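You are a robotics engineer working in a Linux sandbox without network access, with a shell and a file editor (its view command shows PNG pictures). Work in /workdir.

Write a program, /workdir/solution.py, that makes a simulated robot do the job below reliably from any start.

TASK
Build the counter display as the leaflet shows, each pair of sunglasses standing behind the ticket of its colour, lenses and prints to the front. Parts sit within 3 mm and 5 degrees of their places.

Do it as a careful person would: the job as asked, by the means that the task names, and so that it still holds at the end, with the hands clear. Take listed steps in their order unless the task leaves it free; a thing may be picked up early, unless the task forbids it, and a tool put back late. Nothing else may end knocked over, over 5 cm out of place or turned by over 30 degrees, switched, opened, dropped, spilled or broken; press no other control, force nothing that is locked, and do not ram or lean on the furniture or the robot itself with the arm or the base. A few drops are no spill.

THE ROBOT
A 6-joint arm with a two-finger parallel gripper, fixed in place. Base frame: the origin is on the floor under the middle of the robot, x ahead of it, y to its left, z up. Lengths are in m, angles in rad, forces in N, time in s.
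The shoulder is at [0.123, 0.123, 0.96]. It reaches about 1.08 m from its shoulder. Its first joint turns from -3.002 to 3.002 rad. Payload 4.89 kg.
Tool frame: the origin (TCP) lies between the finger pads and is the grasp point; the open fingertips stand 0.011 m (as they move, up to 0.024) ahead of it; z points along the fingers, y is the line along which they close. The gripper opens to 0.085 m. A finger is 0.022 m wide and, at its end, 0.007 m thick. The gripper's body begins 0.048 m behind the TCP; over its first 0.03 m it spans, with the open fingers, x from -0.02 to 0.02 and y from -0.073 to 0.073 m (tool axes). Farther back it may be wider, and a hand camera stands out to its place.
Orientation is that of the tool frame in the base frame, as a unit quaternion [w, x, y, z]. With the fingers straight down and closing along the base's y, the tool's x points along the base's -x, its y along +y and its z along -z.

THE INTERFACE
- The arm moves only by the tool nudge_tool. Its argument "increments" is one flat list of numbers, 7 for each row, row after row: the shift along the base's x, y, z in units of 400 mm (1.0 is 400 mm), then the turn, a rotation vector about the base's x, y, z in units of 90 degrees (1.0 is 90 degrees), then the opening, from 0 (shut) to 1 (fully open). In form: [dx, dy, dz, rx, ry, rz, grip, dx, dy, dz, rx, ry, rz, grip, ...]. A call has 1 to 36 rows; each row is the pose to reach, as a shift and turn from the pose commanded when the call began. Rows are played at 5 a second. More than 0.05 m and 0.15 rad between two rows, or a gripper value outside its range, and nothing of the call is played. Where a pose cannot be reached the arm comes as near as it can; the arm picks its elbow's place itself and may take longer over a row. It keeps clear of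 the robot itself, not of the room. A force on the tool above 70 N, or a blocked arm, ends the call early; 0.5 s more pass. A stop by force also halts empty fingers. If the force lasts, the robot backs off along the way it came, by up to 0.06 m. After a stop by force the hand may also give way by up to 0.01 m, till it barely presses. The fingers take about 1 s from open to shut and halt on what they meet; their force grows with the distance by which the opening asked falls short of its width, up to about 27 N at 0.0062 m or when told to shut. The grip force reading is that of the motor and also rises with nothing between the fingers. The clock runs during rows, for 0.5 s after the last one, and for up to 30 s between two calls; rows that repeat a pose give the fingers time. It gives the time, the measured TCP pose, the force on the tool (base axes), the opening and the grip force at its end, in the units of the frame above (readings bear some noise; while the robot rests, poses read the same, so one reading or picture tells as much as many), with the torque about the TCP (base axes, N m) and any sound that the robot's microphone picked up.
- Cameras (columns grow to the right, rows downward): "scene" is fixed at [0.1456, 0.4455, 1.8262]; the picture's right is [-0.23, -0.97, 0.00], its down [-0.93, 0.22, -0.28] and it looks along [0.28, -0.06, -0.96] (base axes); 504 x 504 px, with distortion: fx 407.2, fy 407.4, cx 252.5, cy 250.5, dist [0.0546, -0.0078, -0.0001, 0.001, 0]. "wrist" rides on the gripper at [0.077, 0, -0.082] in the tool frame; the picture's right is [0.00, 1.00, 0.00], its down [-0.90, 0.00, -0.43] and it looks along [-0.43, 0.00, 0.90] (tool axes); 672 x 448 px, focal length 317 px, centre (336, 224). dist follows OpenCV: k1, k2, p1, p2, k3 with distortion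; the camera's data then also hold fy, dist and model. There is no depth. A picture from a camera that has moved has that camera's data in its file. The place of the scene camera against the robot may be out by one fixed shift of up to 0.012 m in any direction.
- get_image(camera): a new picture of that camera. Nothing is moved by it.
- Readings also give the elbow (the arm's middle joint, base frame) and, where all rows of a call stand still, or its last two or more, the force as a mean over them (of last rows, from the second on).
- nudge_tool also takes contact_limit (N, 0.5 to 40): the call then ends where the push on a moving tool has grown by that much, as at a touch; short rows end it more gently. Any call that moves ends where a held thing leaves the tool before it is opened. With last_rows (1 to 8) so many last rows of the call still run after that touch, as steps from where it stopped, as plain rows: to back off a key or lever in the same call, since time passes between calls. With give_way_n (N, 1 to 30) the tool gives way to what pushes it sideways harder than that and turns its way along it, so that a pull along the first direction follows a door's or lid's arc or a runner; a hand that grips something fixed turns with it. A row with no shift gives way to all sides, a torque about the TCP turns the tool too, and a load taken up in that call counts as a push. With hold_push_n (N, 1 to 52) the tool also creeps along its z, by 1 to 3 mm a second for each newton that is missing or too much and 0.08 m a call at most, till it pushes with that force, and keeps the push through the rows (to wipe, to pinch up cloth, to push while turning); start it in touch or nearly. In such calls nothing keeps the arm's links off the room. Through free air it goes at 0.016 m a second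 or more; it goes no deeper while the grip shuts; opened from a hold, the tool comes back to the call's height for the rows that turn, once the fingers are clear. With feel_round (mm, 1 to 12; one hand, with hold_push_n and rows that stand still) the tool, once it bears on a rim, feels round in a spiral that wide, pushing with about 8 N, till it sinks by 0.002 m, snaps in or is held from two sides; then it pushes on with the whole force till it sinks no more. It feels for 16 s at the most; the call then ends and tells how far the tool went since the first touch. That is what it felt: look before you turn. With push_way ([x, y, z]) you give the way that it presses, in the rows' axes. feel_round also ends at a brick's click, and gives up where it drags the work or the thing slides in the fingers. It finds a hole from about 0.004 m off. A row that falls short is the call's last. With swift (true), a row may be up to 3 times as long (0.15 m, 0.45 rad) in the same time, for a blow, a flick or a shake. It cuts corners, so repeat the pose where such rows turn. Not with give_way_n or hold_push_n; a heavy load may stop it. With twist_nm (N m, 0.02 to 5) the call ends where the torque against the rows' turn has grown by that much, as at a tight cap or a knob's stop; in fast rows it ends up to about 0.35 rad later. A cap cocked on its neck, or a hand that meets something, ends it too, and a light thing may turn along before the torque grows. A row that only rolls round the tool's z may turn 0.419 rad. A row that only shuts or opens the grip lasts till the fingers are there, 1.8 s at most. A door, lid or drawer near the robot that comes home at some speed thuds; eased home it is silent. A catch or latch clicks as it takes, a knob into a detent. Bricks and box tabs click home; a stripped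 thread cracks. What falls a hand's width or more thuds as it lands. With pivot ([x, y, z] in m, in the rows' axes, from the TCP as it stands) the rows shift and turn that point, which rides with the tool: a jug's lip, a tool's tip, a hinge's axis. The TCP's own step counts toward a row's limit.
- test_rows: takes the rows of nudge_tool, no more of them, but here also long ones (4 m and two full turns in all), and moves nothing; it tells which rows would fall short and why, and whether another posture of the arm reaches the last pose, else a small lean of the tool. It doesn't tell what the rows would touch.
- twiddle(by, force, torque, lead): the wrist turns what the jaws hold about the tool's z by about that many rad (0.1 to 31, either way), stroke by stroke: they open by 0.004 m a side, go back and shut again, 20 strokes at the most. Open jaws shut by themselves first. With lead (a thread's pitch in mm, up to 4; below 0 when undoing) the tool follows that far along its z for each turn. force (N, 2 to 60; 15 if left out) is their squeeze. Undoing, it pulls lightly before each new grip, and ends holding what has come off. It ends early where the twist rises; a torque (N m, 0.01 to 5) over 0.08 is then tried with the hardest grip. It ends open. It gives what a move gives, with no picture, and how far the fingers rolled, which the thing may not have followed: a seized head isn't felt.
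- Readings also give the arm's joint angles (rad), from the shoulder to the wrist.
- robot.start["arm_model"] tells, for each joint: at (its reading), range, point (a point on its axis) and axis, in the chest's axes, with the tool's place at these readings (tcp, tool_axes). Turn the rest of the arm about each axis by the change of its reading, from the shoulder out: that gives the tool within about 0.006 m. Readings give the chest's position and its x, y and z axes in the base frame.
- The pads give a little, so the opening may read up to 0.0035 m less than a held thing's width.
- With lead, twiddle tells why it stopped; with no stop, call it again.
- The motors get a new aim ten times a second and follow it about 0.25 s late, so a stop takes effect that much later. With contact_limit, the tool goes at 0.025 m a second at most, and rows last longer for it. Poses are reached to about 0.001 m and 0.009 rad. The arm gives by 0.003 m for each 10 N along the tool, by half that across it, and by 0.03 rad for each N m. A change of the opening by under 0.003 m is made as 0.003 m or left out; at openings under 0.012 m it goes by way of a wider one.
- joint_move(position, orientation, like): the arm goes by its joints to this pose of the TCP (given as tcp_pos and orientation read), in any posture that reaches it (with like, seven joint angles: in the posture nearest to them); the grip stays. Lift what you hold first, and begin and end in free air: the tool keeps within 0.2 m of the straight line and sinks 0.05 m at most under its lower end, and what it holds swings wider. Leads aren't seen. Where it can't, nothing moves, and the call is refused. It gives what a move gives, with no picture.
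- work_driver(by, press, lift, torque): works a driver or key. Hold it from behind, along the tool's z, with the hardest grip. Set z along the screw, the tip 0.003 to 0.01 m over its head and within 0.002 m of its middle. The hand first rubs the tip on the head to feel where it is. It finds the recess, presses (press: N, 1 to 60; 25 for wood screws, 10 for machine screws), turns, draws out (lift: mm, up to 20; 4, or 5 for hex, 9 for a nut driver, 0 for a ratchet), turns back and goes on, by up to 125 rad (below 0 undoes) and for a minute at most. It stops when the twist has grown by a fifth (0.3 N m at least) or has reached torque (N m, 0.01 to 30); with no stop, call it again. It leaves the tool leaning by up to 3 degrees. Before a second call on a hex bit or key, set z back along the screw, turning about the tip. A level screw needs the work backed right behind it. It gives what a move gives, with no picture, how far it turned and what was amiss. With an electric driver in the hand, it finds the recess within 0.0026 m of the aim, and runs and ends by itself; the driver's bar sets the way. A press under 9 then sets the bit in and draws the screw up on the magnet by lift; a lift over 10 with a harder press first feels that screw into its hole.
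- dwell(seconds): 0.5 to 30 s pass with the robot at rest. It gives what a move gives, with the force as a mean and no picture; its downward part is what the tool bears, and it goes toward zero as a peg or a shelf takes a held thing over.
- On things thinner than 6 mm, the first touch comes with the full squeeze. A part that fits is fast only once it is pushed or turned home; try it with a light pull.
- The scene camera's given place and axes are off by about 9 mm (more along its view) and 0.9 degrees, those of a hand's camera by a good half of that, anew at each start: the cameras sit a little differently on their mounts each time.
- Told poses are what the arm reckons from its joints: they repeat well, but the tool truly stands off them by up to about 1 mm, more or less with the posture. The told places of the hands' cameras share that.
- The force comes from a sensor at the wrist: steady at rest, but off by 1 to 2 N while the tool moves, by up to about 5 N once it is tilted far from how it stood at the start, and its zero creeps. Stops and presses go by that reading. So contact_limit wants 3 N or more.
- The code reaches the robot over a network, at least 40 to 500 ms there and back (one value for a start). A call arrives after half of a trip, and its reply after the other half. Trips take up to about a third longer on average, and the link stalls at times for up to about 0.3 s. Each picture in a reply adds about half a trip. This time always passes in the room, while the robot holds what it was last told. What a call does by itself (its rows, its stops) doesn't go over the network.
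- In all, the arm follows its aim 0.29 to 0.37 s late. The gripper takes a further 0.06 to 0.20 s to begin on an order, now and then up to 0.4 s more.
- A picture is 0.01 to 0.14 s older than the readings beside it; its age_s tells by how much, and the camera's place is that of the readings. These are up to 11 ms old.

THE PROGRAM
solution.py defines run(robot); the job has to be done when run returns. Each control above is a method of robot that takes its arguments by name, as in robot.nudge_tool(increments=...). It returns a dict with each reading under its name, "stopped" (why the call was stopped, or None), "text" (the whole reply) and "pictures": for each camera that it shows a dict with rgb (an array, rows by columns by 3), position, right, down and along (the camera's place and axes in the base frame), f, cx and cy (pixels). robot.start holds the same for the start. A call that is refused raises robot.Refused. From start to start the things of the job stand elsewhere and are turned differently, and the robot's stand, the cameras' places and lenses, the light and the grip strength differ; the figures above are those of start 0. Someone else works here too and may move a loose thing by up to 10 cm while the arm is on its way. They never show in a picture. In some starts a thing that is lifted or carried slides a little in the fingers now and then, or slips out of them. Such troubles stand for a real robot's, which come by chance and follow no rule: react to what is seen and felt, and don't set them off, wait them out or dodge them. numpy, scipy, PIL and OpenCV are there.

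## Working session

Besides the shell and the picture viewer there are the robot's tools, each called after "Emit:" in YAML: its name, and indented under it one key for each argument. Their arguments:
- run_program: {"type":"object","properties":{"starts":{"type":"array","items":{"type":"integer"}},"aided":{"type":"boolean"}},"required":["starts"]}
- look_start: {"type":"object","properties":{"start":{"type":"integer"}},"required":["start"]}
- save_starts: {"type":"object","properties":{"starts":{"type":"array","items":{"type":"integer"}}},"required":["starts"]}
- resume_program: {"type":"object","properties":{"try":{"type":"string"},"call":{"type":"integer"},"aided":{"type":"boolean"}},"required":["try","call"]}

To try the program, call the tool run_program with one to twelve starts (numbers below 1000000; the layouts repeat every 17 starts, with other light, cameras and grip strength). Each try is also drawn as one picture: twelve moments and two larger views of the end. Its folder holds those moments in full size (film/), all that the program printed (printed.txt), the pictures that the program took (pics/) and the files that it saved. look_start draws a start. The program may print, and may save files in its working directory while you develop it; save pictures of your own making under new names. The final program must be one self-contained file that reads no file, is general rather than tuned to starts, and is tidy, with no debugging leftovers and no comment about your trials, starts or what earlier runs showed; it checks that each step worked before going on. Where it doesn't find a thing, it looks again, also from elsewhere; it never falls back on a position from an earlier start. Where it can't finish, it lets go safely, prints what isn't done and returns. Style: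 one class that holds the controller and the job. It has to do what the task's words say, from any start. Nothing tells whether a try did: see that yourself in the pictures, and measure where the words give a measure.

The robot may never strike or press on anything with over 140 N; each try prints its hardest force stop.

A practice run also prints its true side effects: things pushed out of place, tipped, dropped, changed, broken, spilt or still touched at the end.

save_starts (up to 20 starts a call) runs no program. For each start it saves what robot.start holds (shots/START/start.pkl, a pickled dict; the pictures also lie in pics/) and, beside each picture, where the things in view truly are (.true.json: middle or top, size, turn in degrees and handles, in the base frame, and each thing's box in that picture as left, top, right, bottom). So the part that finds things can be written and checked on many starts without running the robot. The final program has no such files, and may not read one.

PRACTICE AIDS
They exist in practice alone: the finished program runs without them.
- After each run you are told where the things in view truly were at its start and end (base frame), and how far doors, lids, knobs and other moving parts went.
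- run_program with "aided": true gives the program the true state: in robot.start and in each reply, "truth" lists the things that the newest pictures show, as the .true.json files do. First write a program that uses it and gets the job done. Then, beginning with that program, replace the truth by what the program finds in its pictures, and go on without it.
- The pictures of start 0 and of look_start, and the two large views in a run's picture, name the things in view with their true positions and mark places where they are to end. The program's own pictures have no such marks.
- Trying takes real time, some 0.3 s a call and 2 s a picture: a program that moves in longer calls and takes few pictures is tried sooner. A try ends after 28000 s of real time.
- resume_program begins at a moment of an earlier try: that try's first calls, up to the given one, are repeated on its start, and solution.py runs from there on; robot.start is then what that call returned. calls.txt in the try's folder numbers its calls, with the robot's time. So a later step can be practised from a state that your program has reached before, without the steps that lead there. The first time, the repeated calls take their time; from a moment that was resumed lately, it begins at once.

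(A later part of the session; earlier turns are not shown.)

```bash
cd /workdir && sed -n 1,520p part3.py
```

```text
    # ------------------------------------------------------------ taking stock

    def spot_base(self, view, frame, size):
        """The base's rough pose, from the colour of its wood."""
        tint = tints(view.smooth)
        usual = np.median(tint[tint[..., 2] > np.percentile(tint[..., 2], 60)], axis=0)
        wood = ramp(tint[..., 0] - usual[0], 0.08, 0.25) * ramp(tint[..., 2] - usual[2], -1.8, -1.4)
        return self.bars(BASE, [view], [wood.astype(np.float32)], frame, size, 1)[0][0]

    def calibrate(self, scene):
        """Looks at the base from several sides and finds its pose, the table's colour and the hand camera's true mount."""
        rough = self.spot_base(scene, pose(600, 300), (1200, 1800))
        heading = yaw_of(rough) + np.sign(rough[:2, 1] @ (rough[:2, 3] - self.arm.root[:2])) * np.pi / 2
        self.fixtures = [solids(pose(*rough[:3, 3], heading - np.pi / 2), np.array([block(2000, 700, -50, 150)]))]
        views, sightings = [], []
        for swing, pitch, roll, distance in ((0, -5, 0, 340), (-90, -5, 0, 330), (-30, -5, 30, 300), (0, 30, 0, 300),
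                                             (30, -5, -30, 300), (90, -5, 0, 330), (0, 0, 0, 270)):
            view = self.look(apply(rough, (0, 0, 22)), distance, heading + swing * DEG, pitch * DEG, roll * DEG)
            if not views:
                rough = self.spot_base(view, rough, (600, 450))
            tries = [self.search(BASE, rough @ pose(yaw=flip), [view], (20, 20, 24, 0, 0, 3 * DEG), (4, 4, 8, 1, 1, 1.5 * DEG))
                     for flip in ((0,) if views else (0, np.pi))]
            tries = [self.search(BASE, T, [view], (4, 4, 6, 0, 0, DEG), (1, 1, 2, 1, 1, 0.5 * DEG)) for T, _ in tries]
            seen = self.fit(BASE, max(tries, key=lambda t: t[1])[0], [view], (5, 5, 5, 0.02, 0.02, 0.02))
            forget([view])
            if seen.good > 0.55:
                views.append(view)
                sightings.append(inv(self.camera(view)) @ seen.T)
                rough = pose(*seen.T[:3, 3], yaw_of(seen.T))
        if len(views) < 5:
            raise Setback("the base was not found")

        def misses(x):
            return np.concatenate([(pixels(v, apply(inv(v.tool @ self.eye @ twist(x[4:])) @ rough @ pose(*x[:4]), BASE.P[::20]))
                                    - pixels(v, apply(M, BASE.P[::20]))).ravel() for v, M in zip(views, sightings)])

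        x = least_squares(misses, np.zeros(10), x_scale=(5, 5, 5, 0.02, 5, 5, 5, 0.01, 0.01, 0.01), loss="soft_l1").x
        self.eye = self.eye @ twist(x[4:])
        self.base = thing_at(BASE, rough @ pose(*x[:4]))
        self.table, self.heading, self.things = self.base.T[2, 3], heading, [self.base]
        around = np.array([a + s * np.subtract(b, a) for a, b in rim(400, 224, 0) for s in np.linspace(0, 1, 30)])
        shown = [(view, *self.project(view, self.base.T, around)) for view in views]
        self.cast = np.median(np.vstack([tints(sample(view.smooth, uv[ok])) for view, uv, ok in shown]), axis=0)
        return views

    def fit_mount(self, things, views):
        """Refines the hand camera's mount, the table's height and the poses of things that rest on it, all at once."""
        def rest(x, i):
            return things[i].T @ pose(x[7 + 3 * i], x[8 + 3 * i], x[6], x[9 + 3 * i])

        for thing in things:
            thing.T = self.on_table(thing.T)
        x = self.adjust([(view, thing.form, lambda x, v=view, i=i: inv(v.tool @ self.eye @ twist(x[:6])) @ rest(x, i), ())
                         for view in views for i, thing in enumerate(things)],
                        (5, 5, 5, 0.01, 0.01, 0.01, 3) + (5, 5, 0.02) * len(things), (5, 4, 3, 2, 1.5)).x
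        self.eye, self.table = self.eye @ twist(x[:6]), self.table + x[6]
        for i, thing in enumerate(things):
            thing.T = rest(x, i)

    def read_leaflet(self, bench):
        """Finds the leaflet's plan; gives its pose and the colour that it shows over each post."""
        for across in (130, 20, 240, -100, -220):
            view = self.look(apply(bench, (across, 195, 45)), 310, self.heading, 30 * DEG)
            tries = [T if T[:2, 0] @ bench[:2, 0] > 0 else T @ pose(yaw=np.pi) for T, _ in
                     self.bars(PLAN, [view], [self.tone(view, "wood")], bench @ pose(across, 230), (500, 220), 4)]
            T = max((self.search(PLAN, T, [view], (16, 20, 0, 0, 0, 0.2), (2, 2, 1, 1, 1, 0.03)) for T in tries),
                    key=lambda t: t[1])[0]
            seen = self.fit(PLAN, T, [view], (3, 3, 1, 0.02, 0.005, 0.03))
            if seen.good > 0.7 and seen.count > 0.6 * len(PLAN.P):
                break
        else:
            raise Setback("the leaflet's plan was not found")
        view = self.look(apply(seen.T, (0, 0, 45)), 220, yaw_of(seen.T) + np.pi / 2, 35 * DEG)
        T = self.fit(PLAN, seen.T, [view], (3, 3, 1, 0.02, 0.005, 0.03)).T @ SHEET
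        spots = [(x, y) for y in (-56, 16) for x in (-85, 85)]
        patch = np.array([(x, y, 0) for x in range(-70, 71, 2) for y in range(-12, 13, 2)])
        tint = np.array([tints(sample(view.smooth, self.project(view, T, (patch + (*spot, 0)) * PLAN_SCALE)[0]))[:, :2].mean(0)
                         for spot in spots])
        hue = dict(zip(COLOURS, np.array([(0.9, 0.45), (0.2, -1), (-0.4, 0.9), (-0.85, -0.5)])))
        order = max(itertools.permutations(COLOURS), key=lambda names: sum(t @ hue[n] for t, n in zip(tint, names)))
        DBG("plan", order, tint - tint.mean(0))
        return T, dict(zip(spots, order))

    def fill_racks(self, views):
        """Finds the parts that stand in the racks, the surest first."""
        tries = []
        for rack in [t for t in self.things if t.form in RACKS]:
            for at, forms in RACKS[rack.form]:
                for form in forms:
                    part = thing_at(form, rack.T @ at, None, rack, slot=at, sunk=rack.form.size[2] - at[2, 3])
                    near = self.best_views(views, form, part.T)
                    if form is TICKET:
                        strip = [(x, y, 20) for x in range(-14, 15, 2) for y in range(-3, 4)]
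                        shown = [(v, *self.project(v, part.T, strip)) for v in near]
                        part.colour = max(COLOURS, key=lambda c: sum(sample(self.tone(v, c), uv)[ok].sum() for v, uv, ok in shown))
                    tries.append((self.fit_seated(part, near), part))
        for seen, part in sorted(tries, key=lambda pair: -pair[0].good):
            wanted = any(form is part.form and colour == part.colour for form, colour, _ in self.missing())
            vacant = not any(t.on is part.on and t.slot is part.slot for t in self.things)
            DBG("rack", part.form.name, seen.good, wanted and vacant)
            if wanted and vacant and (seen.good > 0.35 or part.form is MIRROR):
                part.T, part.home = seen.T, (part.on, part.slot, part.sunk)
                self.things.append(part)

    def fit_seated(self, part, views):
        """Fits a part that stands in a hole or slot, where it may lean."""
        form, others, T = part.form, self.around(part), part.on.T @ part.slot
        about = T @ pose(z=4)
        spans, steps, sigma = form.play
        for scale in (1, 0.4):
            T = self.search(form, T, [self.in_colour(view, part.colour) for view in views], np.multiply(spans, scale),
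                            np.multiply(steps, 0.5 + scale / 2), others, about)[0]
        return self.weigh(part, self.fit(form, T, views, sigma, others, about), views)

    def around(self, thing):
        return [t for t in self.things if t is not thing and apart(t.T, thing.T) < 330]

    def missing(self):
        wanted = [(POST_RACK, None, 1), (TICKET_RACK, None, 1), (STAND, None, 1), (HEADER, None, 1), (CRADLE, None, 4),
                  *((GLASSES, colour, 1) for colour in COLOURS), (UPRIGHT, None, 2), (TALL_POST, None, 2), (MIRROR, None, 1),
                  *((TICKET, colour, 1) for colour in COLOURS), (SHORT_POST, None, 2)]
        counts = [(form, colour, n - sum(t.form is form and t.colour == colour for t in self.things)) for form, colour, n in wanted]
        return [entry for entry in counts if entry[2] > 0]

    def take_stock(self):
        """Calibrates the camera, reads the leaflet and finds every part."""
        for bearing in (-30, -70):
            with contextlib.suppress(Setback):
                self.swing_aside(bearing * DEG)
                views = self.calibrate(self.picture("scene"))
                break
        else:
            raise Setback("the base was not found")
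        bench = pose(*self.base.T[:3, 3], self.heading - np.pi / 2)
        self.fixtures = [solids(bench, np.array([block(2000, 700, -50, 0), block(700, 330, 0, 215, 560, -100),
                                                 block(700, 700, 0, 190, -560, 0), block(700, 370, 0, 215, 560, 200)]))]
        sheet, colours = self.read_leaflet(bench)
        self.fixtures.append(solids(sheet, LEAFLET))
        stations = ((-400, 80, 20), (-420, -150, 20), (-130, -190, 0), (130, -190, 0),
                    (330, -150, 0), (520, -130, -20), (420, 70, -20))
        for shift, pitch in ((0, 5), (90, 20), (-70, -10)):
            views += [self.look(apply(bench, (u + shift * np.sign(u), v, 20)), 400, self.heading + swing * DEG, pitch * DEG)
                      for u, v, swing in stations]
            for stage in ((POST_RACK, TICKET_RACK, STAND, HEADER, CRADLE), (GLASSES, SHORT_POST)):
                for form, colour, count in self.missing():
                    if form in stage:
                        found = self.find(form, views, bench @ pose(0, -20), (1300, 720), count, colour, self.things)
                        self.things += [thing for thing in found if thing.worth > 0.12]
                        forget(views)
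                if STAND in stage:
                    self.fit_mount([t for t in self.things if t.form in (BASE, POST_RACK, TICKET_RACK, HEADER, CRADLE)], views)
                    self.fill_racks(views)
                    forget(views)
            if not self.missing():
                break
        else:
            raise Setback("not found: " + ", ".join(f"{colour or ''} {form.name}".strip() for form, colour, _ in self.missing()))
        self.measure_bench(bench, views, sheet)
        self.list_seats(colours)
        DBG("stock", [(t.form.name, t.colour, (inv(bench) @ t.T)[:2, 3].round()) for t in self.things])

    def measure_bench(self, bench, views, sheet):
        """Notes the part of the table that the job takes up, the table's front edge, and what the arm has to keep clear of."""
        taken = np.vstack([apply(inv(bench) @ t.T, t.form.P)[:, :2] for t in self.things])
        low, high, top = taken.min(0), taken.max(0), raised(bench, self.table - bench[2, 3])
        guess = top @ pose(y=low[1] - 20)
        views = self.best_views(views, EDGE, guess)
        rough = self.search(EDGE, guess, views, (0, 90, 0, 0, 0, 0.2), (3, 3, 1, 1, 1, 0.015))[0]
        seen = self.fit(EDGE, rough, views, (0, 3, 0, 0, 0, 0.02))
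        DBG("edge", seen.good)
        found = seen.good > 0.6
        self.bench = Record(T=top, low=low, high=high, edge=seen.T if found else guess @ pose(y=70))
        beside = np.array([block(400, 800, 0, 220, high[0] + 290), block(400, 800, 0, 120, low[0] - 320)])
        self.fixtures = [solids(seen.T if found else guess @ pose(y=-100), EDGE.boxes), solids(top, beside), solids(sheet, LEAFLET)]

    def list_seats(self, colours):
        """The seats in the leaflet's order.

        Each tells its step, its part, the seats beneath it, its pose on the base, how deep the part goes in,
        and how far in front of it the hand stops to see it.
        """
        def seat(step, form, on, at, depth, aside, colour=None):
            self.seats.append(Record(step=step, form=form, on=on, at=at, depth=depth, aside=aside, colour=colour,
                                     part=None, tries=0, trouble="it was not reached"))
            return self.seats[-1]

        uprights = [seat(1, UPRIGHT, [], pose(x, 74, 6), 16, 0) for x in (-75, 75)]
        mirror = seat(2, MIRROR, uprights, pose(0, 74, 22), 150, 22)
        seat(3, HEADER, uprights + [mirror], pose(0, 74, 162), 10, 45)
        posts = {(x, y): seat(4, form, [], pose(x, y, 6), 16, 0)
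                 for form, y in ((TALL_POST, 16), (SHORT_POST, -56)) for x in (-85, 85)}
        cradles = {spot: seat(5 + (spot[1] > 0), CRADLE, [posts[spot]],
                              posts[spot].at @ pose(0, -6, posts[spot].form.boxes[0, 1, 2]), 10, 55) for spot in colours}
        for spot, cradle in cradles.items():
            seat(7, TICKET, [cradle], cradle.at @ pose(0, -19.5, 15), 7, 22, colours[spot])
        for spot, cradle in cradles.items():
            seat(8, GLASSES, [cradle], cradle.at @ pose(0, 5.7, 16), 6, 0, colours[spot])

    # ------------------------------------------------------------ keeping track

    def shift(self, thing, T):
        """Notes a thing's new pose; what stands on it goes along."""
        change = T @ inv(thing.T)
        for other in self.things:
            if other is thing or other.on is thing:
                other.T = change @ other.T

    def on_table(self, T):
        return pose(*T[:2, 3], self.table, yaw_of(T))

    def locate(self, thing, views, sought=True):
        """Finds a thing that stands on the table again, also if it was moved; tells whether it is in sight.

        One that was moved along its length still fits half well at its old place, so the one that is sought has to fit closely.
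        Sunglasses that were moved may have toppled, and need a closer look.
        """
        form, others = thing.form, self.around(thing)
        seen = self.refine(form, self.on_table(thing.T), views, thing.colour, others, 4.0)
        there = self.convincing(form, seen)
        if not there or sought and seen.good < 0.72 or apart(seen.T, thing.T) > 10:
            beside = [t for t in others if t.on is not thing]
            for match in self.find(form, views, thing.T, np.add(form.bar[0], (260, 260)), 1, thing.colour, beside):
                if not there or match.good > seen.good + 0.05 and apart(match.T, seen.T) > 4:
                    DBG("moved?", form.name, thing.colour, seen.good, seen.count, match.good, apart(match.T, thing.T))
                    self.shift(thing, match.T @ pose(yaw=np.pi * (not form.sided and match.T[:2, 0] @ thing.T[:2, 0] < 0)))
                    thing.astray = form is GLASSES
                    return True
        if there and (sought or apart(seen.T, thing.T) > 4):
            self.shift(thing, seen.T)
        return there

    def sight(self, part):
        """Looks at a part and its neighbours, until the part is found."""
        carrier = part.on or part
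        for distance, swing, pitch in ((230, 0, 5), (340, 0, 5), (330, -50, 15), (330, 50, -10)):
            top = apply(part.T, (0, 0, 0.7 * part.form.size[2]))
            view = self.look(top, distance, self.bearing(part.T) + swing * DEG, pitch * DEG)
< truncated lines 238-288 >
...) for T, score in
                         self.bars(Record(bar=bar, level=level + height), views, images, part.T, (440, 440), 12) if score > 0.1]
                poses = [T for T in poses if gaps(*solids(T, form.boxes), *boxes).min() > -10 and self.rests(part, T)]
                hints += poses[:2 if height else 4]
        fits = [self.weigh(part, self.refine(form, T, views, part.colour, others), views) for T in hints]
        fits.sort(key=lambda seen: -seen.worth)
        leaning = [self.fit_free(part, seen.T, views, (3, 2, 1, 1)) for seen in fits[:3] if seen.count]
        for seen in fits:
            seen.worth += 0.05
        return [Record(**vars(seen), place=(None, None, 0)) for seen in fits + leaning
                if gaps(*solids(seen.T, form.boxes), *boxes).min() > -7 and extent(form, seen.T)[0, 2] > self.table - 4
                and self.rests(part, seen.T) and self.shows_its_material(part, seen.T, views)]

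    def shows_its_material(self, part, T, views):
        """Whether a cradle shows white on top unless it is upside down, and a ticket's colour is not that of its sunglasses."""
        if part.form is TICKET:
            return all(gaps(*solids(T, TICKET.boxes), *solids(t.T, GLASSES.boxes)).min() > 0
                       for t in self.things if t.form is GLASSES and t.colour == part.colour)
        if part.form is not CRADLE or abs(T[2, 2]) < 0.7:
            return True
        face = [(x, y, 11 + 11 * np.sign(T[2, 2])) for x in range(-70, 71, 10) for y in (-10, 0, 10)]
        white = max(sample(self.tone(view, "white"), self.project(view, T, face)[0]).mean() for view in views)
        return (white > 0.3) == stands(T)

    def recover(self, part, seat):
        """Searches for a part that has slipped or sits askew, from where it was last known to be over the whole table.

        A find counts only when views aimed at it bear it out.
        """
        def lead(T, glimpsed=False):
            at, expected = middle(form, T)[:3, 3], T if glimpsed or self.rests(part, T) else None
            if expected is None:
                at[2] = (in_seat[2] if np.linalg.norm((in_seat - at)[:2]) < 120 else self.table) + form.size[2] / 2
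            return Record(at=at, expected=expected, glimpsed=glimpsed)

        form, in_seat = part.form, (self.base.T @ seat.at)[:3, 3]
        elsewhere = [self.bench.T @ pose(x, y, 300) for x in (0, -330, 330) for y in (-180, 30)]
        leads = [lead(T) for T in (part.T, part.origin, *elsewhere)]
        self.move(self.highest(self.tool, 25))
        visited, best = [], None
        while leads and len(visited) < 14 and (best is None or leads[0].glimpsed):
            spot = leads.pop(0)
            if any(np.linalg.norm(spot.at - other.at) < 45 and other.glimpsed >= spot.glimpsed for other in visited):
                continue
            visited.append(spot)
            part.T = pose(*spot.at[:2], self.table, yaw_of(self.bench.T))
            views = [self.look(spot.at, distance, None, pitch * DEG, roll * DEG)
                     for distance, pitch, roll in ((320, 5, 0), (230, 15, 25), (230, 15, -25))]
            fits = self.slot_places(part, seat, views)
            if not any(seen.good > 0.75 and seen.worth > 0.5 for seen in fits):
                fits += self.resting_places(part, views, spot.expected)
            for seen in fits:
                seen.rank = (seen.worth + 0.25 * (seen.good - 0.5)) * seen.count / (seen.count + 60)
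                seen.off = middle(form, seen.T)[:3, 3] - spot.at
            fits = sorted((seen for seen in fits if self.convincing(form, seen)), key=lambda seen: -seen.rank)
            DBG("NOTE recover", *[(seen.good, seen.worth, seen.count, seen.place[0] and seen.place[0].form.name, seen.off, seen.T[2, :3].round(1)) for seen in fits[:3]])
            for seen in fits:
                sure = seen.rank > 0.33 and (seen.good + seen.worth > 1 or form is GLASSES)
                if sure and np.linalg.norm(seen.off) < 50 and (best is None or seen.rank > best.rank):
                    best = seen
            leads[:0] = [lead(seen.T, True) for seen in fits[:1] if seen.rank > (best.rank if best else 0.2)]
        if best is None:
            self.things.remove(part)
            raise Setback(f"the {form.name} was not found again")
        part.T, (part.on, part.slot, part.sunk) = best.T, best.place
        part.astray = not part.on and not (best.T[2, 2] > 0.999 and best.T[2, 3] < self.table + 3)

    def read_front(self, part):
        """Turns a part's own frame so that its print is on the front, and the right way up."""
        frame = middle(part.form, part.T)
        heading = yaw_of(frame) + np.sign(frame[:2, 1] @ (frame[:2, 3] - self.arm.root[:2])) * np.pi / 2
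        faces = (self.lettered(part, self.look(frame[:3, 3], 190, heading - np.pi / 2, 0.0, roll * DEG)) for roll in (38, -38))
        face = next(faces)
        if face.contrast < 0.03:
            other = next(faces)
            if face.contrast < max(other.contrast * (other.front != face.front), 0.014):
                face = Record(front=not face.front, height=other.height if other.contrast > 0.014 else part.form.size[2])
        flip = pose(yaw=0 if face.front else np.pi)
        if part.form is TICKET and face.height < 11 and not part.on:
            flip = flip @ pose(z=24) @ turn("y", np.pi)
        part.T = part.T @ flip
        if part.on:
            part.slot = part.slot @ flip

    # ------------------------------------------------------------ handling

    @staticmethod
    def grasps(form):
        """Each way to hold a part: its cost, the tool's pose in the part's frame, and the width between the jaws."""
        found = []
        for yaw, x, y, z, past, cost in form.grips:
            width = form.size[0 if yaw == 90 else 1] - 2 * abs(y)
            for tilt, flip in itertools.product(range(-56, 57, 8), (0, 180)):
                G = (pose(x, y, z, (yaw + flip) * DEG) @ turn("y", tilt * DEG) @ DOWN @ pose(z=past - fingertip(width)))
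                if gaps(*solids(G, hand_boxes(width)[6:]), *solids(np.eye(4), form.boxes)).min() > 0.5:
                    found.append((cost + abs(tilt) / 8 + (tilt / 30) ** 2, G, width))
        return sorted(found, key=lambda grasp: grasp[0])

    @staticmethod
    def slant_grasps(form):
        """The same for a fallen part: across one of its edges; for sunglasses the temples, a lens or its lower rim."""
        if form is GLASSES:
            sides = [(pose(0, 3, 33.5) @ inv(ON_FACE), 6.0, (0, -8, 8), (0, -16, 16)),
                     (pose(0, -10, 23.6) @ ON_FACE, 47.0, (-35, 35), (0, -48, 48, -56, 56)),
                     (pose(0, -10.2, 10) @ turn("x", np.pi), 4.0, (-35, 35), (0, -16, 16))]
            return [(abs(x) / 4 + abs(tilt) / 16, pose(x) @ side @ pose(yaw=flip * DEG) @ turn("y", tilt * DEG) @ DOWN
                     @ pose(z=7 - fingertip(width)), width)
                    for side, width, places, tilts in sides for x, tilt, flip in itertools.product(places, tilts, (0, 180))]
        found, half = [], np.r_[form.size[:2], form.boxes[0, 1, 2]] / 2
        pad = np.array([(x, 0, -z) for x in np.arange(-10.75, 11, 0.5) for z in np.arange(0.25, 20, 0.5)])
        for (i, j, k), si, sj, flip, tilt, deep, short in itertools.product(
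                itertools.permutations(range(3)), (1, -1), (1, -1), (1, -1), (0, 34 * DEG, 42 * DEG), (4, 9, 18, 40),
                (0.1, 1.5) if form is TICKET else (1.5, 5)):
            if form.size[k] == 2 * half[k] < 60:
                u, v, y = np.eye(3)[[i, j, k]] * np.c_[[si, sj, flip]]
                z, G = -u * np.cos(tilt) - v * np.sin(tilt), np.eye(4)
                tip = (half * (0, 0, 1) + u * max(half[i] - deep, short + 11 * np.sin(tilt) - half[i])
                       + v * max(half[j] - deep, short + 11 * np.cos(tilt) - half[j]))
                G[:3] = np.c_[np.cross(y, z), y, z, tip - z * fingertip(2 * half[k])]
                area = (abs(pad @ G[:3, :3].T + tip - half * (0, 0, 1)) < half).all(1).sum() / 4
                if area > 7 and gaps(*solids(G, hand_boxes(2 * half[k])[6:]), *solids(np.eye(4), form.boxes)).min() > 0.5:
                    found.append((short / 2 + abs(np.log2(deep / 18)) + 25 / area, G, 2 * half[k]))
        return found

    def approach_cost(self, T, gap, part, supports, lift, least=1.5):
        """What it costs to come down onto the tool pose T and rise from it; infinite with less than the least room."""
        ends = np.array([T, raised(T, lift)])
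        if not self.reaches(ends).all():
            return np.inf
        way = self.within_reach([raised(T, dz) for dz in (0, 8, 20, 35, 50, 70, 90, 120)])
        room = self.clearance(way, gap, [t for t in self.things if t is not part and t not in supports]).min()
        if supports:
            room = min(room, gaps(*solids(T, hand_boxes(gap)), *obstacles(supports)).min() + 4)
        spare = self.posture(ends).spare.min()
        tips = apply(T, [(x, y, fingertip(gap)) for x in (-11, 11) for y in (-gap / 2, gap / 2)])
        if room < least or tips[:, 2].min() < self.table - 0.5:
            return np.inf
        return 40 / max(room, 1.5) + 3 * max(1.5 - room, 0) + 0.1 * max(25 - spare, 0)

    def plan_grasp(self, part, seat, jaws=None, least=1.5):
        """The best grasp for taking a part from where it is to its seat, or None."""
        best = None
        goals = [self.base.T @ seat.at @ pose(yaw=2 * np.pi * k / part.form.turns) for k in range(part.form.turns)]
        lift = 30 + (part.sunk if part.on else 0)
        for cost, G, width in self.grasps(part.form):
            if best and cost + 1.4 > best.cost:
                break
            if not self.reaches(part.T @ G) or jaws is not None and G[:3, 1] @ jaws < 0.5:
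                continue
            cost += 4 * sum(np.allclose(G, other) for other in part.failed)
            supports = [self.base] + [s.part for s in seat.on if s.form is CRADLE and s.part]
            placing, k = min((self.approach_cost(goal @ G, width + 7, part, supports, seat.depth + 8), k)
                             for k, goal in enumerate(goals))
            if best and cost + placing > best.cost or np.isinf(placing):
                continue
            for slack, toll in ((22, 0), (14, 1), (8, 3)):
                taking = self.approach_cost(part.T @ G, width + slack, part, [part.on] if part.on else [], lift, least)
                total = cost + placing + taking + toll
                if np.isfinite(total) and (best is None or total < best.cost):
                    best = Record(cost=total, G=G, width=width, opening=width + slack, lift=lift,
                                  turn=pose(yaw=2 * np.pi * k / part.form.turns))
        return best

    def fit_close(self, part, views):
        """Corrects a part's pose by a picture from just above it. A ticket is taken as upright in its rack's slot."""
        form, others = part.form, self.around(part)
        if part.on and part.on.form is TICKET_RACK:
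            sigma, others = (1.5, 1.5, 0, 0, 0, 0.01), self.around(part.on)
            seen = self.fit(TICKET_RACK, self.on_table(part.on.T), views, sigma, others)
            seen = self.fit_ends(TICKET_RACK, seen, views, sigma, others)
            self.shift(part.on, seen.T)
            found = self.convincing(TICKET_RACK, seen) and self.fit_seated(part, views).cover > 0.2
            seen.T = seen.T @ part.slot
        else:
            about = middle(form, part.T)
            length = 2 * extent(form, inv(about) @ part.T)[1, 0]
            step = min(2 / length, 0.1)
            sigma = (1.2, 1.2, 0.3, 0.004, 0.004, 0.02) if part.on else (2, 2, 0.3, 0, 0, 4 / length)
            starts = [part.T]
            if form is not MIRROR:
                spans, steps = (3, 3, 0, 0, 0, 2 * step), (0.6, 0.6, 1, 1, 1, step)
                starts.append(self.search(form, part.T, views, spans, steps, others, about)[0])
            seen = max((self.weigh(part, self.fit(form, T, views, sigma, others, about), views) for T in starts),
                       key=lambda fit: fit.worth)
            if not part.on:
                seen = self.fit_ends(form, seen, views, sigma, others)
            found = self.convincing(form, seen) and (seen.good > 0.6 or part.on or not stands(part.T))
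        DBG("pregrasp", seen.good, seen.count, (inv(part.T) @ seen.T)[:3, 3], np.degrees(rotvec(inv(part.T) @ seen.T)))
        if not found:
            part.astray |= form is GLASSES
            raise Setback(f"the {form.name} is no longer where it was")
        part.T = seen.T

    def close_on(self, part, grasp):
        """Comes down round a part and shuts the fingers on it; round a flat one they first feel for the table."""
        form = part.form
        DBG("grasp", grasp.cost, grasp.G[:3, 3], np.degrees(np.arccos(-grasp.G[2, 2])), grasp.opening)
        above = self.headroom(part, part.T @ grasp.G, grasp.opening) + 22
        self.travel(retreat(part.T @ grasp.G, above), grasp.opening)
        self.fit_close(part, [self.picture()])
        T = part.T @ grasp.G
        self.move(self.within_reach(retreat(T, above - 14)), 8.0)
        if self.move(T, 4.0, contact_limit=8) or apart(self.tool, T) < 2:
            if np.ptp(extent(form, part.T)[:, 2]) < 6:
                self.set_opening(grasp.width + 5)
                self.move(raised(T, -3), 0.4, contact_limit=3)
            self.set_opening(0)
            DBG("gripped", self.gap, grasp.width, self.force, (inv(T) @ self.tool)[:3, 3])
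            if max(grasp.width - 5, 0.6 * grasp.width - 1) < self.gap < grasp.width + 3:
                self.take_hold(part, grasp)
                return
            self.set_opening(grasp.opening)
        part.failed.append(grasp.G)
        self.move(self.within_reach(retreat(T, above)), 8.0)
        raise Setback(f"the fingers did not get hold of the {form.name}")

    def take_hold(self, part, grasp):
        """Notes how a part sits in the fingers that have just shut on it; they square it up between them."""
        miss = inv(self.tool) @ part.T @ grasp.G
        self.grip = twist(np.r_[miss[:3, 3], rotvec(miss)] * (1, 0, 1, 0, 1, 0)) @ inv(grasp.G)
        self.held, part.width = part, grasp.width
        view, others = self.picture(), self.around(part)
        if part.form is TICKET:
            part.T = self.search(TICKET, part.T, [view, self.in_colour(view, part.colour)], (2.1, 0.6, 0, 0, 0, 0),
                                 (0.3, 0.3, 1, 1, 1, 1), others, self.pads(), [(2, 0, 0, 0, 0, 0)])[0]
        seen = self.fit(part.form, part.T, [view], (0.6, 0.5, 0.05, 0.003, 0.002, 0.003), others, self.pads())
        DBG("anchor", seen.good, seen.count, (inv(self.tool @ self.grip) @ seen.T)[:3, 3], np.degrees(seen.x[4]))
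        if self.convincing(part.form, seen):
            self.note_grip(seen.T)
        part.anchor = self.grip

    def note_grip(self, T):
        """Notes that the held part is seen at T.
```

```bash
cd /workdir && sed -n 520,900p part3.py
```

```text
        """Notes that the held part is seen at T.

        Tickets all lie midway between the pads, and the median of their sightings tells where the camera sees that plane.
        """
        self.grip = inv(self.tool) @ T
        if self.held.form is TICKET and self.held.width < 5:
            self.midway.append(apply(self.grip, (0, 0, 3))[1])
            self.grip = pose(y=np.median(self.midway) - self.midway[-1]) @ self.grip

    def pick(self, part, grasp):
        """Takes a part and lifts it clear."""
        self.close_on(part, grasp)
        self.move(shifted(self.tool, (part.T[:3, 2] if part.on else np.eye(3)[2]) * grasp.lift), 6.0)
        slide = self.fit_held(self.picture())
        if slide > 3 and not part.on and self.headroom(part, self.tool, part.width) < 7:
            raise Setback(f"the {part.form.name} has slid to the fingertips")
        if slide > 3 or part.form is MIRROR:
            self.move(self.highest(self.tool, 20), 6.0)
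        self.leave_edge()

    def leave_edge(self):
        """Carries the held part in from the table's edge, as far and as low as there is room for it."""
        edge, things = self.bench.edge, [t for t in self.things if t is not self.held]
        inside = (inv(edge) @ middle(self.held.form, self.tool @ self.grip))[1, 3]
        steps = [np.array((x, y, z)) for y in np.arange(125 - inside, 20, -15) for x in (0, -y / 2, y / 2) for z in (0, 15, 30, 45)]
        for step in sorted(steps, key=lambda step: abs(step[0]) / 3 - step[1] + step[2]):
            start = raised(self.tool, step[2])
            way = np.array([shifted(start, s * edge[:3, :2] @ step[:2]) for s in np.linspace(0, 1, 12)])
            if self.reaches(way, 5).all() and self.clearance(way, self.gap, things, self.held).min() > 7:
                DBG("NOTE inward", inside, step)
                self.play(self.paced(self.tool, way[:1], 8.0) + self.paced(start, way[1:], 20.0) + [way[-1]])
                return
        if steps: DBG("NOTE no inward", inside)

    def pads(self):
        """The frame between the pads that hold a part, with its z plumb down."""
        T = self.tool @ pose(z=fingertip(self.held.width) - 9)
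        return T @ turn("y", np.arctan2(-T[2, 0], -T[2, 2]))

    @staticmethod
    def headroom(part, T, opening):
        """How far the tool has to rise from T for its fingertips to pass the part's top."""
        return apply(part.T, part.form.P)[:, 2].max() - apply(T, [(x, 0, fingertip(opening)) for x in (-11, 11)])[:, 2].min()

    def fit_held(self, view, jolted=False):
        """Measures how the part sits in the fingers; tells how far it has gone.

        By its own weight it can only slide down and swing toward hanging straight; a jolt can move it any way.
        Sunglasses form a wedge between the pads, and slide along their length instead.
        """
        part, form = self.held, self.held.form
        before, anchor, pads = self.tool @ self.grip, self.tool @ part.anchor, self.pads()
        step = 1 / np.linalg.norm(apply(inv(pads) @ anchor, form.P)[:, ::2], axis=1).max()
        weight = apply(inv(pads) @ anchor, form.boxes[0].mean(0))
        hanging = np.clip(-np.arctan2(weight[0], max(weight[2], 8)), -0.7, 0.7)
        jolted = jolted and form is not TICKET
        free = jolted or abs(hanging) > 0.1
        plain = self.in_colour(view, part.colour)
        wedged = form is GLASSES and stands(anchor)
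        way, across = (np.eye(6)[0] * np.sign(pads[:3, 0] @ anchor[:3, 0]), np.eye(6)[2]) if wedged else np.eye(6)[[2, 0]]
        swing = np.eye(6)[4]
        probes = [3 * way, 3 * step * swing]

        def settle(T, loose):
            sigma = np.add((0.1, 0.5, 0.1, 0.003, 0.001, 0.003), 0.2 * across)
            if form is not MIRROR:
                sigma += 0.6 * abs(way) + 0.002 * swing + loose * (0.4 * across + 0.012 * swing)
            seen = self.fit(form, T, [view], sigma, (), pads, False)
            change = inv(pads) @ seen.T @ inv(anchor) @ pads
            seen.change = np.r_[change[:3, 3], rotvec(change)]
            seen.worth = self.support(form, seen.T, [plain], (), pads, probes) - abs(seen.change) @ (0.02 * across + 0.17 * swing)
            return seen

        seen = settle(anchor, False)
        if jolted:
            shaken = settle(anchor, True)
            if shaken.good > seen.good + 0.03:
                seen, part.anchor = shaken, inv(self.tool) @ shaken.T
        if form is not MIRROR:
            slides = np.arange(3 - 6 * jolted, 4 if wedged else np.clip(self.headroom(part, self.tool, part.width), 4, 24), 6)
            swings = np.copysign(free, hanging) * np.arange(0.06 - 0.3 * jolted, free * abs(hanging) + 0.1 + 0.15 * jolted, 0.15)
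            starts = [pads @ twist(slide * way + by * swing) @ inv(pads) @ anchor for slide in slides for by in swings]
            spans, steps = 3 * abs(way) + free * (across + 0.075 * swing), (1, 1, 1, 1, 1.2 * step, 1)
            moved = max((settle(self.search(form, T, [plain], spans, steps, (), pads, probes)[0], free) for T in starts),
                        key=lambda t: t.worth)
            lead = 0.025 if form is GLASSES or moved.good > seen.good + 0.15 else 0.08
            slid = moved.worth > seen.worth + lead and self.convincing(form, moved)
            DBG("held", form.name, "J" * jolted, *[(t.worth, t.good, t.change[:3], np.degrees(t.change[4])) for t in (seen, moved)[:1 + (moved.worth > seen.worth + 0.03)]], "SLID" * int(slid))
            if slid:
                seen, part.anchor = moved, inv(self.tool) @ moved.T
        DBG.fit(self, form, seen, [view], ())
        if self.convincing(form, seen):
            self.note_grip(seen.T)
        part.T = self.tool @ self.grip
        return np.linalg.norm(apply(part.T, form.P) - apply(before, form.P), axis=1).max()

    def fit_placed(self, part, views):
        """Fits a part that sits on the display, near its known pose or, if that fits clearly better, farther off."""
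        form, others = part.form, self.around(part)
        flat = form in (CRADLE, HEADER, GLASSES)
        sigma = (0.7, 0.7, 0.3, 0.008, 0.002 if flat else 0.008, 0.015)
        probes = [(2, 0, 0, 0, 0, 0), (0, 2, 0, 0, 0, 0)]

        def within(x, y, yaw, step):
            T = self.search(form, part.T, views, (x, y, 0, 0, 0, yaw), (step, step, 1, 1, 1, 0.01), others, None, probes)[0]
            return self.weigh(part, self.fit(form, T, views, sigma, others), views)

        near = within(1.5 * (form is not MIRROR), 1.5, 0.03 * flat, 0.5)
        far = within(6, 6, 0.03, 1) if flat else within(0, 10, 0.13, 1) if form is MIRROR else near
        return far if far.worth > near.worth + 0.05 and far.good > near.good else near

    def fit_base(self, views):
        """Corrects the base's pose by what the views show of it and of the parts on it; tells whether it is there."""
        def support(fit):
            return sum(self.support(t.form, fit.T @ inv(self.base.T) @ t.T, views, self.around(t))
                       for t in self.things if self.base in (t, t.on))

        T, others, sigma = self.on_table(self.base.T), self.around(self.base), (1.5, 1.5, 0.5, 0, 0, 0.004)
        seen = self.fit(BASE, T, views, sigma, others)
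        if seen.good < 0.65 and seen.count >= 150:
            T = self.search(BASE, T, views, (6, 6, 0, 0, 0, 0.02), (1.5, 1.5, 1, 1, 1, 0.01), others)[0]
            far = self.fit(BASE, T, views, sigma, others)
            seen = far if far.good > seen.good + 0.1 and support(far) > support(seen) else seen
        DBG("base", seen.good, seen.count, (inv(self.base.T) @ seen.T)[:3, 3], np.degrees(seen.x[5]))
        if seen.good > 0.55 and seen.count >= 80:
            self.shift(self.base, seen.T)
        return self.convincing(BASE, seen)

    def measure_seat(self, seat, view):
        """The pose that a part takes in its seat, from what the picture shows of the base and of the parts beneath."""
        found = self.fit_base([view])
        goal = self.base.T @ seat.at
        offsets = []
        for below in (s for s in seat.on if s.form is not MIRROR):
            part = below.part
            seen = self.fit_placed(part, [view])
            DBG("carrier", part.form.name, seen.good, seen.count, (inv(self.base.T @ below.at) @ seen.T)[:3, 3], np.degrees(rotvec(inv(self.base.T @ below.at) @ seen.T)))
            if self.convincing(part.form, seen):
                part.T, found = seen.T, True
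            elif found and seen.count > 150 and seen.good < 0.2:
                part.astray, below.part, below.trouble = True, None, f"the {part.form.name} is not in its seat"
                raise Setback(below.trouble)
            if part.form is CRADLE:
                share = 1 if seat.form is TICKET else 0.5
                measured = inv(goal) @ part.T @ inv(below.at) @ seat.at
                goal = goal @ pose(*share * measured[:3, 3], share * yaw_of(measured))
            else:
                top = (0, 0, part.form.size[2])
                offsets.append(apply(part.T, top) - apply(self.base.T @ below.at, top))
        if offsets:
            goal = shifted(goal, np.mean(offsets, axis=0) * (1, 1, 0))
        return goal if found else None

    def present_ticket(self, mouth):
        """Brings the hand to the pose that holds a ticket in its slot's mouth, as closely as the joints allow."""
        for allowed in (0.6, 0.7, 0.9, 1.3):
            if not self.align(raised(mouth, 3.7), contact_limit=4):
                break
            self.play([mouth] * 3, contact_limit=3)
            DBG("insert", (0, 0), self.tool[2, 3] - mouth[2, 3] + 6.3, self.force, (inv(mouth) @ self.tool)[:3, 3])
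            if abs((inv(mouth) @ self.tool)[:2, 3]).max() < allowed:
                return True
        return False

    def insert(self, seat, goal, offsets):
        """Lowers the held part into its seat, trying beside the aim where it lands on the rim; tells whether it went in.

        A push would tip a cradle: sunglasses are only set down, and a ticket is left at its slot's mouth to sink in.
        """
        form, depth, home = seat.form, seat.depth, goal @ inv(self.grip)
        if form is TICKET:
            return self.present_ticket(raised(home, depth - 0.7))
        floor, limit, done = {GLASSES: (2, 3, 3.3), MIRROR: (-6, 3, 30)}.get(form, (-6, 8, 0.35 * depth + 0.5))
        for offset in [(0, 0)] if form is GLASSES else offsets:
            aim = shifted(home, goal[:3, :2] @ offset)
            if not self.align(raised(aim, depth + 3), contact_limit=4):
                return False
            heights = np.r_[np.arange(depth + 2, max(depth - 12, 8), -1.0), np.arange(depth - 12, 8, -4),
                            np.arange(floor, min(8, depth + 2), 1.0)[::-1], floor]
            self.play([raised(aim, h) for h in heights], contact_limit=limit)
            for _ in range(2):
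                left = self.tool[2, 3] - home[2, 3]
                if form is GLASSES or not 2 < left < depth - (8 if form is MIRROR else 1):
                    break
                DBG("push on", left, (inv(goal) @ self.tool @ self.grip)[:2, 3])
                self.move(raised(self.tool, floor - left), 3.0 if form is MIRROR else 1.0, contact_limit=limit + 3)
            DBG("insert", offset, self.tool[2, 3] - home[2, 3], self.force, (inv(goal) @ self.tool @ self.grip)[:3, 3])
            if self.tool[2, 3] - home[2, 3] < done:
                return True
            self.move(raised(self.tool, max(depth + 4 - self.tool[2, 3] + home[2, 3], 3)), 4.0)
            if self.fit_held(self.picture(), True) > 1.5:
                break
        return False

    def hover(self, goal, height, extra=0.0):
        """The tool's pose that holds the part so high over a goal, and up to so much higher as the arm reaches."""
        return self.within_reach(self.highest(raised(goal @ inv(self.grip), height), extra))

    def lower_onto(self, goal, depth=0.0):
        """Carries the held part over a resting pose and lowers it until it touches."""
        self.travel(self.hover(goal, depth + 8, 25))
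        self.fit_held(self.picture())
        self.move(raised(goal @ inv(self.grip), -6), 2.0, contact_limit=4)
        DBG("rested", self.force, (inv(goal) @ self.tool @ self.grip)[:3, 3])

    def let_go(self, part, T):
        """Opens the fingers round a part that rests at T, and lifts them clear."""
        part.T, self.held = T, None
        if part.form is TICKET:
            self.set_opening(part.width + 3.5)
        self.set_opening(max(part.width + 7, 13))
        if abs(self.tool[2, 1]) > 0.3:
            self.move(retreat(self.tool, 45), 4.0)
        self.move(self.within_reach(raised(self.tool, self.headroom(part, self.tool, self.opening) + 18)), 8.0)

    def square_up(self, grasp, anew, rest=None):
        """Stands the held mirror on the base, to feel whether it has slid in the fingers.

        If it has, or if a new hold is due, they take one while they stay loosely round it.
        """
        def early():
            return (self.tool @ self.grip)[2, 3] - rest[2, 3] > 2.5

        part, rest = self.held, self.base.T @ REST @ grasp.turn if rest is None else rest
        if not self.reaches(raised(rest @ grasp.G, 45)):
            return
        for _ in range(3):
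            self.lower_onto(rest)
            if early():
                self.move(raised(rest @ inv(self.grip), -6), 2.0, contact_limit=4)
            DBG("NOTE square", (self.tool @ self.grip)[2, 3] - rest[2, 3], anew)
            if not (anew or early()):
                break
            self.held, anew = None, False
            self.set_opening(part.width + 7)
            self.move(rest @ grasp.G, 4.0, contact_limit=8)
            self.set_opening(0)
            part.T = rest
            self.take_hold(part, grasp)
        self.move(raised(self.tool, 45), 6.0)

    def find_mirror_end(self):
        """Notes if the mirror is held well off its middle, by what its near end shows against two backgrounds."""
        views, probes = [self.picture()], [(2, 0, 0, 0, 0, 0)]
        self.move(self.highest(self.tool, 40), 6.0)
        views.append(self.picture())
        views[0].tool, T = views[1].tool, self.held.T
        seen, worth = self.search(MIRROR, T, views, (14, 0, 0, 0, 0, 0), (0.4, 1, 1, 1, 1, 1), probes=probes)
        DBG("NOTE end", (inv(T) @ seen)[0, 3], worth - self.support(MIRROR, T, views, probes=probes))
        if apart(seen, T) > 2.6 and worth > self.support(MIRROR, T, views, probes=probes) + 0.1:
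            self.grip = self.held.anchor = inv(self.tool) @ seen

    def place(self, seat, grasp):
        """Carries the held part to its seat, puts it in and lets go.

        The mirror, whose sliding does not show, passes over the uprights as high as it can.
        """
        part = self.held
        for offsets in MIRROR_AIMS if part.form is MIRROR else AIMS:
            beside = self.base.T @ pose(0, -seat.aside) @ seat.at @ grasp.turn
            self.travel(self.hover(beside, seat.depth + 8, 20))
            self.fit_held(self.picture())
            jolted = not self.move(self.hover(beside, seat.depth + 8), 5.0, contact_limit=4)
            view = self.picture()
            if self.fit_held(view, jolted) > 3 or jolted:
                self.move(self.hover(beside, seat.depth + 8), 5.0, contact_limit=4)
                view = self.picture()
            goal = self.measure_seat(seat, view)
            if goal is None:
                self.sight(self.base)
                continue
            goal = goal @ grasp.turn
            way = [self.hover(T, seat.depth + 8, 25) for T in (beside, goal) if part.form is MIRROR]
            way.append(self.hover(goal, seat.depth + 8))
            if all(self.move(T, 5.0, contact_limit=4) for T in way) and self.insert(seat, goal, offsets):
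                break
            self.move(self.within_reach(raised(self.tool, 12)), 4.0)
            self.fit_held(self.picture(), True)
            if part.form is MIRROR:
                self.square_up(grasp, True)
                self.find_mirror_end()
        else:
            part.failed.append(grasp.G)
            raise Setback(f"the {seat.form.name} did not go into its seat")
        part.on, part.slot, part.sunk, part.astray = self.base, seat.at, seat.depth, False
        self.let_go(part, goal @ inv(grasp.turn))

    def proper(self, seat):
        """The pose that a seat has on its cradle, or else on the base."""
        for below in seat.on:
            if below.form is CRADLE and below.part:
                return below.part.T @ inv(below.at) @ seat.at
        return self.base.T @ seat.at

    def in_place(self, seat, part):
        """Whether a part lies within the tolerance of its seat; sunglasses, which have play, are first held to a closer one."""
        ideal = self.proper(seat)
        miss = middle(seat.form, part.T)[:3, 3] - middle(seat.form, ideal)[:3, 3]
        limit = 2.0 if seat.form is GLASSES and len(part.failed) < 2 else 3.2
        return np.linalg.norm(miss[:2]) < limit and abs(miss[2]) < 3 and angle(ideal, part.T) < 5 * DEG

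    def sits_right(self, seat, part, views):
        """Measures a part in its seat; tells whether it is in place, or at least not seen to be out of it."""
        seen = free = self.fit_placed(part, views)
        if seen.count < (200 if part.form is MIRROR else 100):
            return True
        if part.colour or seen.good < {MIRROR: 0, CRADLE: 0.75}.get(part.form, 0.55):
            free = max((self.fit_free(part, raised(seen.T, h), views) for h in (0, min(seat.depth, 10) / 2)),
                       key=lambda fit: fit.worth)
        show = lambda s, ideal=self.proper(seat): (s.good, s.worth, (inv(middle(part.form, ideal)) @ middle(part.form, s.T))[:3, 3], np.degrees(rotvec(inv(ideal) @ s.T)))
        DBG("placed", part.form.name, seen.count, show(seen), show(free))
        if free.worth + 0.25 * free.good > seen.worth + 0.25 * seen.good + 0.06:
            seen = free
        part.astray = not self.convincing(part.form, seen)
        if not part.astray:
            part.T = seen.T
        return not part.astray and self.in_place(seat, part)

    def check(self, seat, part):
        """Looks at a part in its seat from two sides, and marks the seat as filled if it is in place."""
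        views = [self.picture(), self.look(middle(part.form, part.T)[:3, 3], 170 + part.form.size[2] / 2, self.heading, 38 * DEG)]
        self.fit_base(views)
        for below in seat.on:
            if below.form is CRADLE:
                self.sits_right(below, below.part, views)
        if self.sits_right(seat, part, views):
            seat.part, part.astray = part, False
        return seat.part is part

    def put_away(self):
        """Sets the held part down where it came from, or failing that right below."""
        part = self.held
        if part.form is MIRROR:
            part.on, part.slot, part.sunk = part.home
        goal = part.on.T @ part.slot if part.on else part.origin
        try:
            self.lower_onto(goal, part.sunk if part.on else 0)
            early = max((self.tool @ self.grip)[2, 3] - goal[2, 3], 0)
            part.astray = early > 5
            self.let_go(part, raised(goal, early * part.astray))
        except Setback:
            if self.held:
                self.set_down_here()

    def set_down_here(self):
        """Lowers the held part, well inside the table's edge, until it touches something, and lets go."""
        part, edge = self.held, self.bench.edge
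        with contextlib.suppress(Setback):
            inside = (inv(edge) @ middle(part.form, self.tool @ self.grip))[1, 3]
            if inside < 70:
                self.move(shifted(self.tool, edge[:3, 1] * (70 - inside)), 8.0, contact_limit=8)
            self.move(raised(self.tool, self.table - 5 - extent(part.form, self.tool @ self.grip)[0, 2]), 4.0, contact_limit=4)
            self.let_go(part, self.tool @ self.grip)
        self.held, part.astray = None, True

    def plan_turn(self, part, R, holds, spots, steepest):
        """The best hold and goal for turning a part to the attitude R and setting it down at one of the spots, or None.

        Where the hand would have to lean more than one of the steepest angles, the part is left to tip the rest of the way.
        """
        form, others, plans = part.form, obstacles([t for t in self.things if t is not part], self.fixtures[1:]), []
        options = [(hold, np.arccos(np.clip(-(R @ hold.G)[2, 2], -1, 1)), limit * DEG) for hold in holds for limit in steepest]
        options = [(hold.cost + 10 * max(lean - limit, 0), hold, max(lean - limit, 0)) for hold, lean, limit in options
                   if lean - limit < (65 * DEG if form is GLASSES else 0)]
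        for cost, hold, short in sorted(options, key=lambda option: option[0])[:12]:
            axis = np.cross((R @ hold.G)[:3, 2], (0, 0, -1))
            U = twist(np.r_[0, 0, 0, axis * short / max(np.linalg.norm(axis), 1e-9)]) @ R
            foot = form.P[np.argmin(form.P @ U[2, :3])]
            rest = resting(form, R)
            leaning = pose(*(apply(rest, foot) - apply(U, foot))[:2], -extent(form, U)[0, 2]) @ U
            usable = spots[self.reaches(spots @ leaning @ hold.G, 20)]
            goals = usable @ leaning
            room = np.minimum(*(gaps(*solids(usable @ T, form.boxes), *others).min(-1) for T in (leaning, rest))) - 20 * short
            tolls = (apart(goals, part.T) / 100 + angle(goals, part.T) + np.maximum(self.radius(goals) - 720, 0) / 30
                     + np.maximum(60 - room, 0) / 10)
            tried = ((cost + tolls[i] + self.approach_cost(goals[i] @ hold.G, hold.width + 7, part, [], 30), hold, goals[i])
                     for i in [i for i in np.argsort(tolls) if room[i] > 10][:200])
            plans += itertools.islice((plan for plan in tried if np.isfinite(plan[0])), 30)
        return min(plans, key=lambda plan: plan[0], default=None)

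    def spots_for(self, form, R):
```

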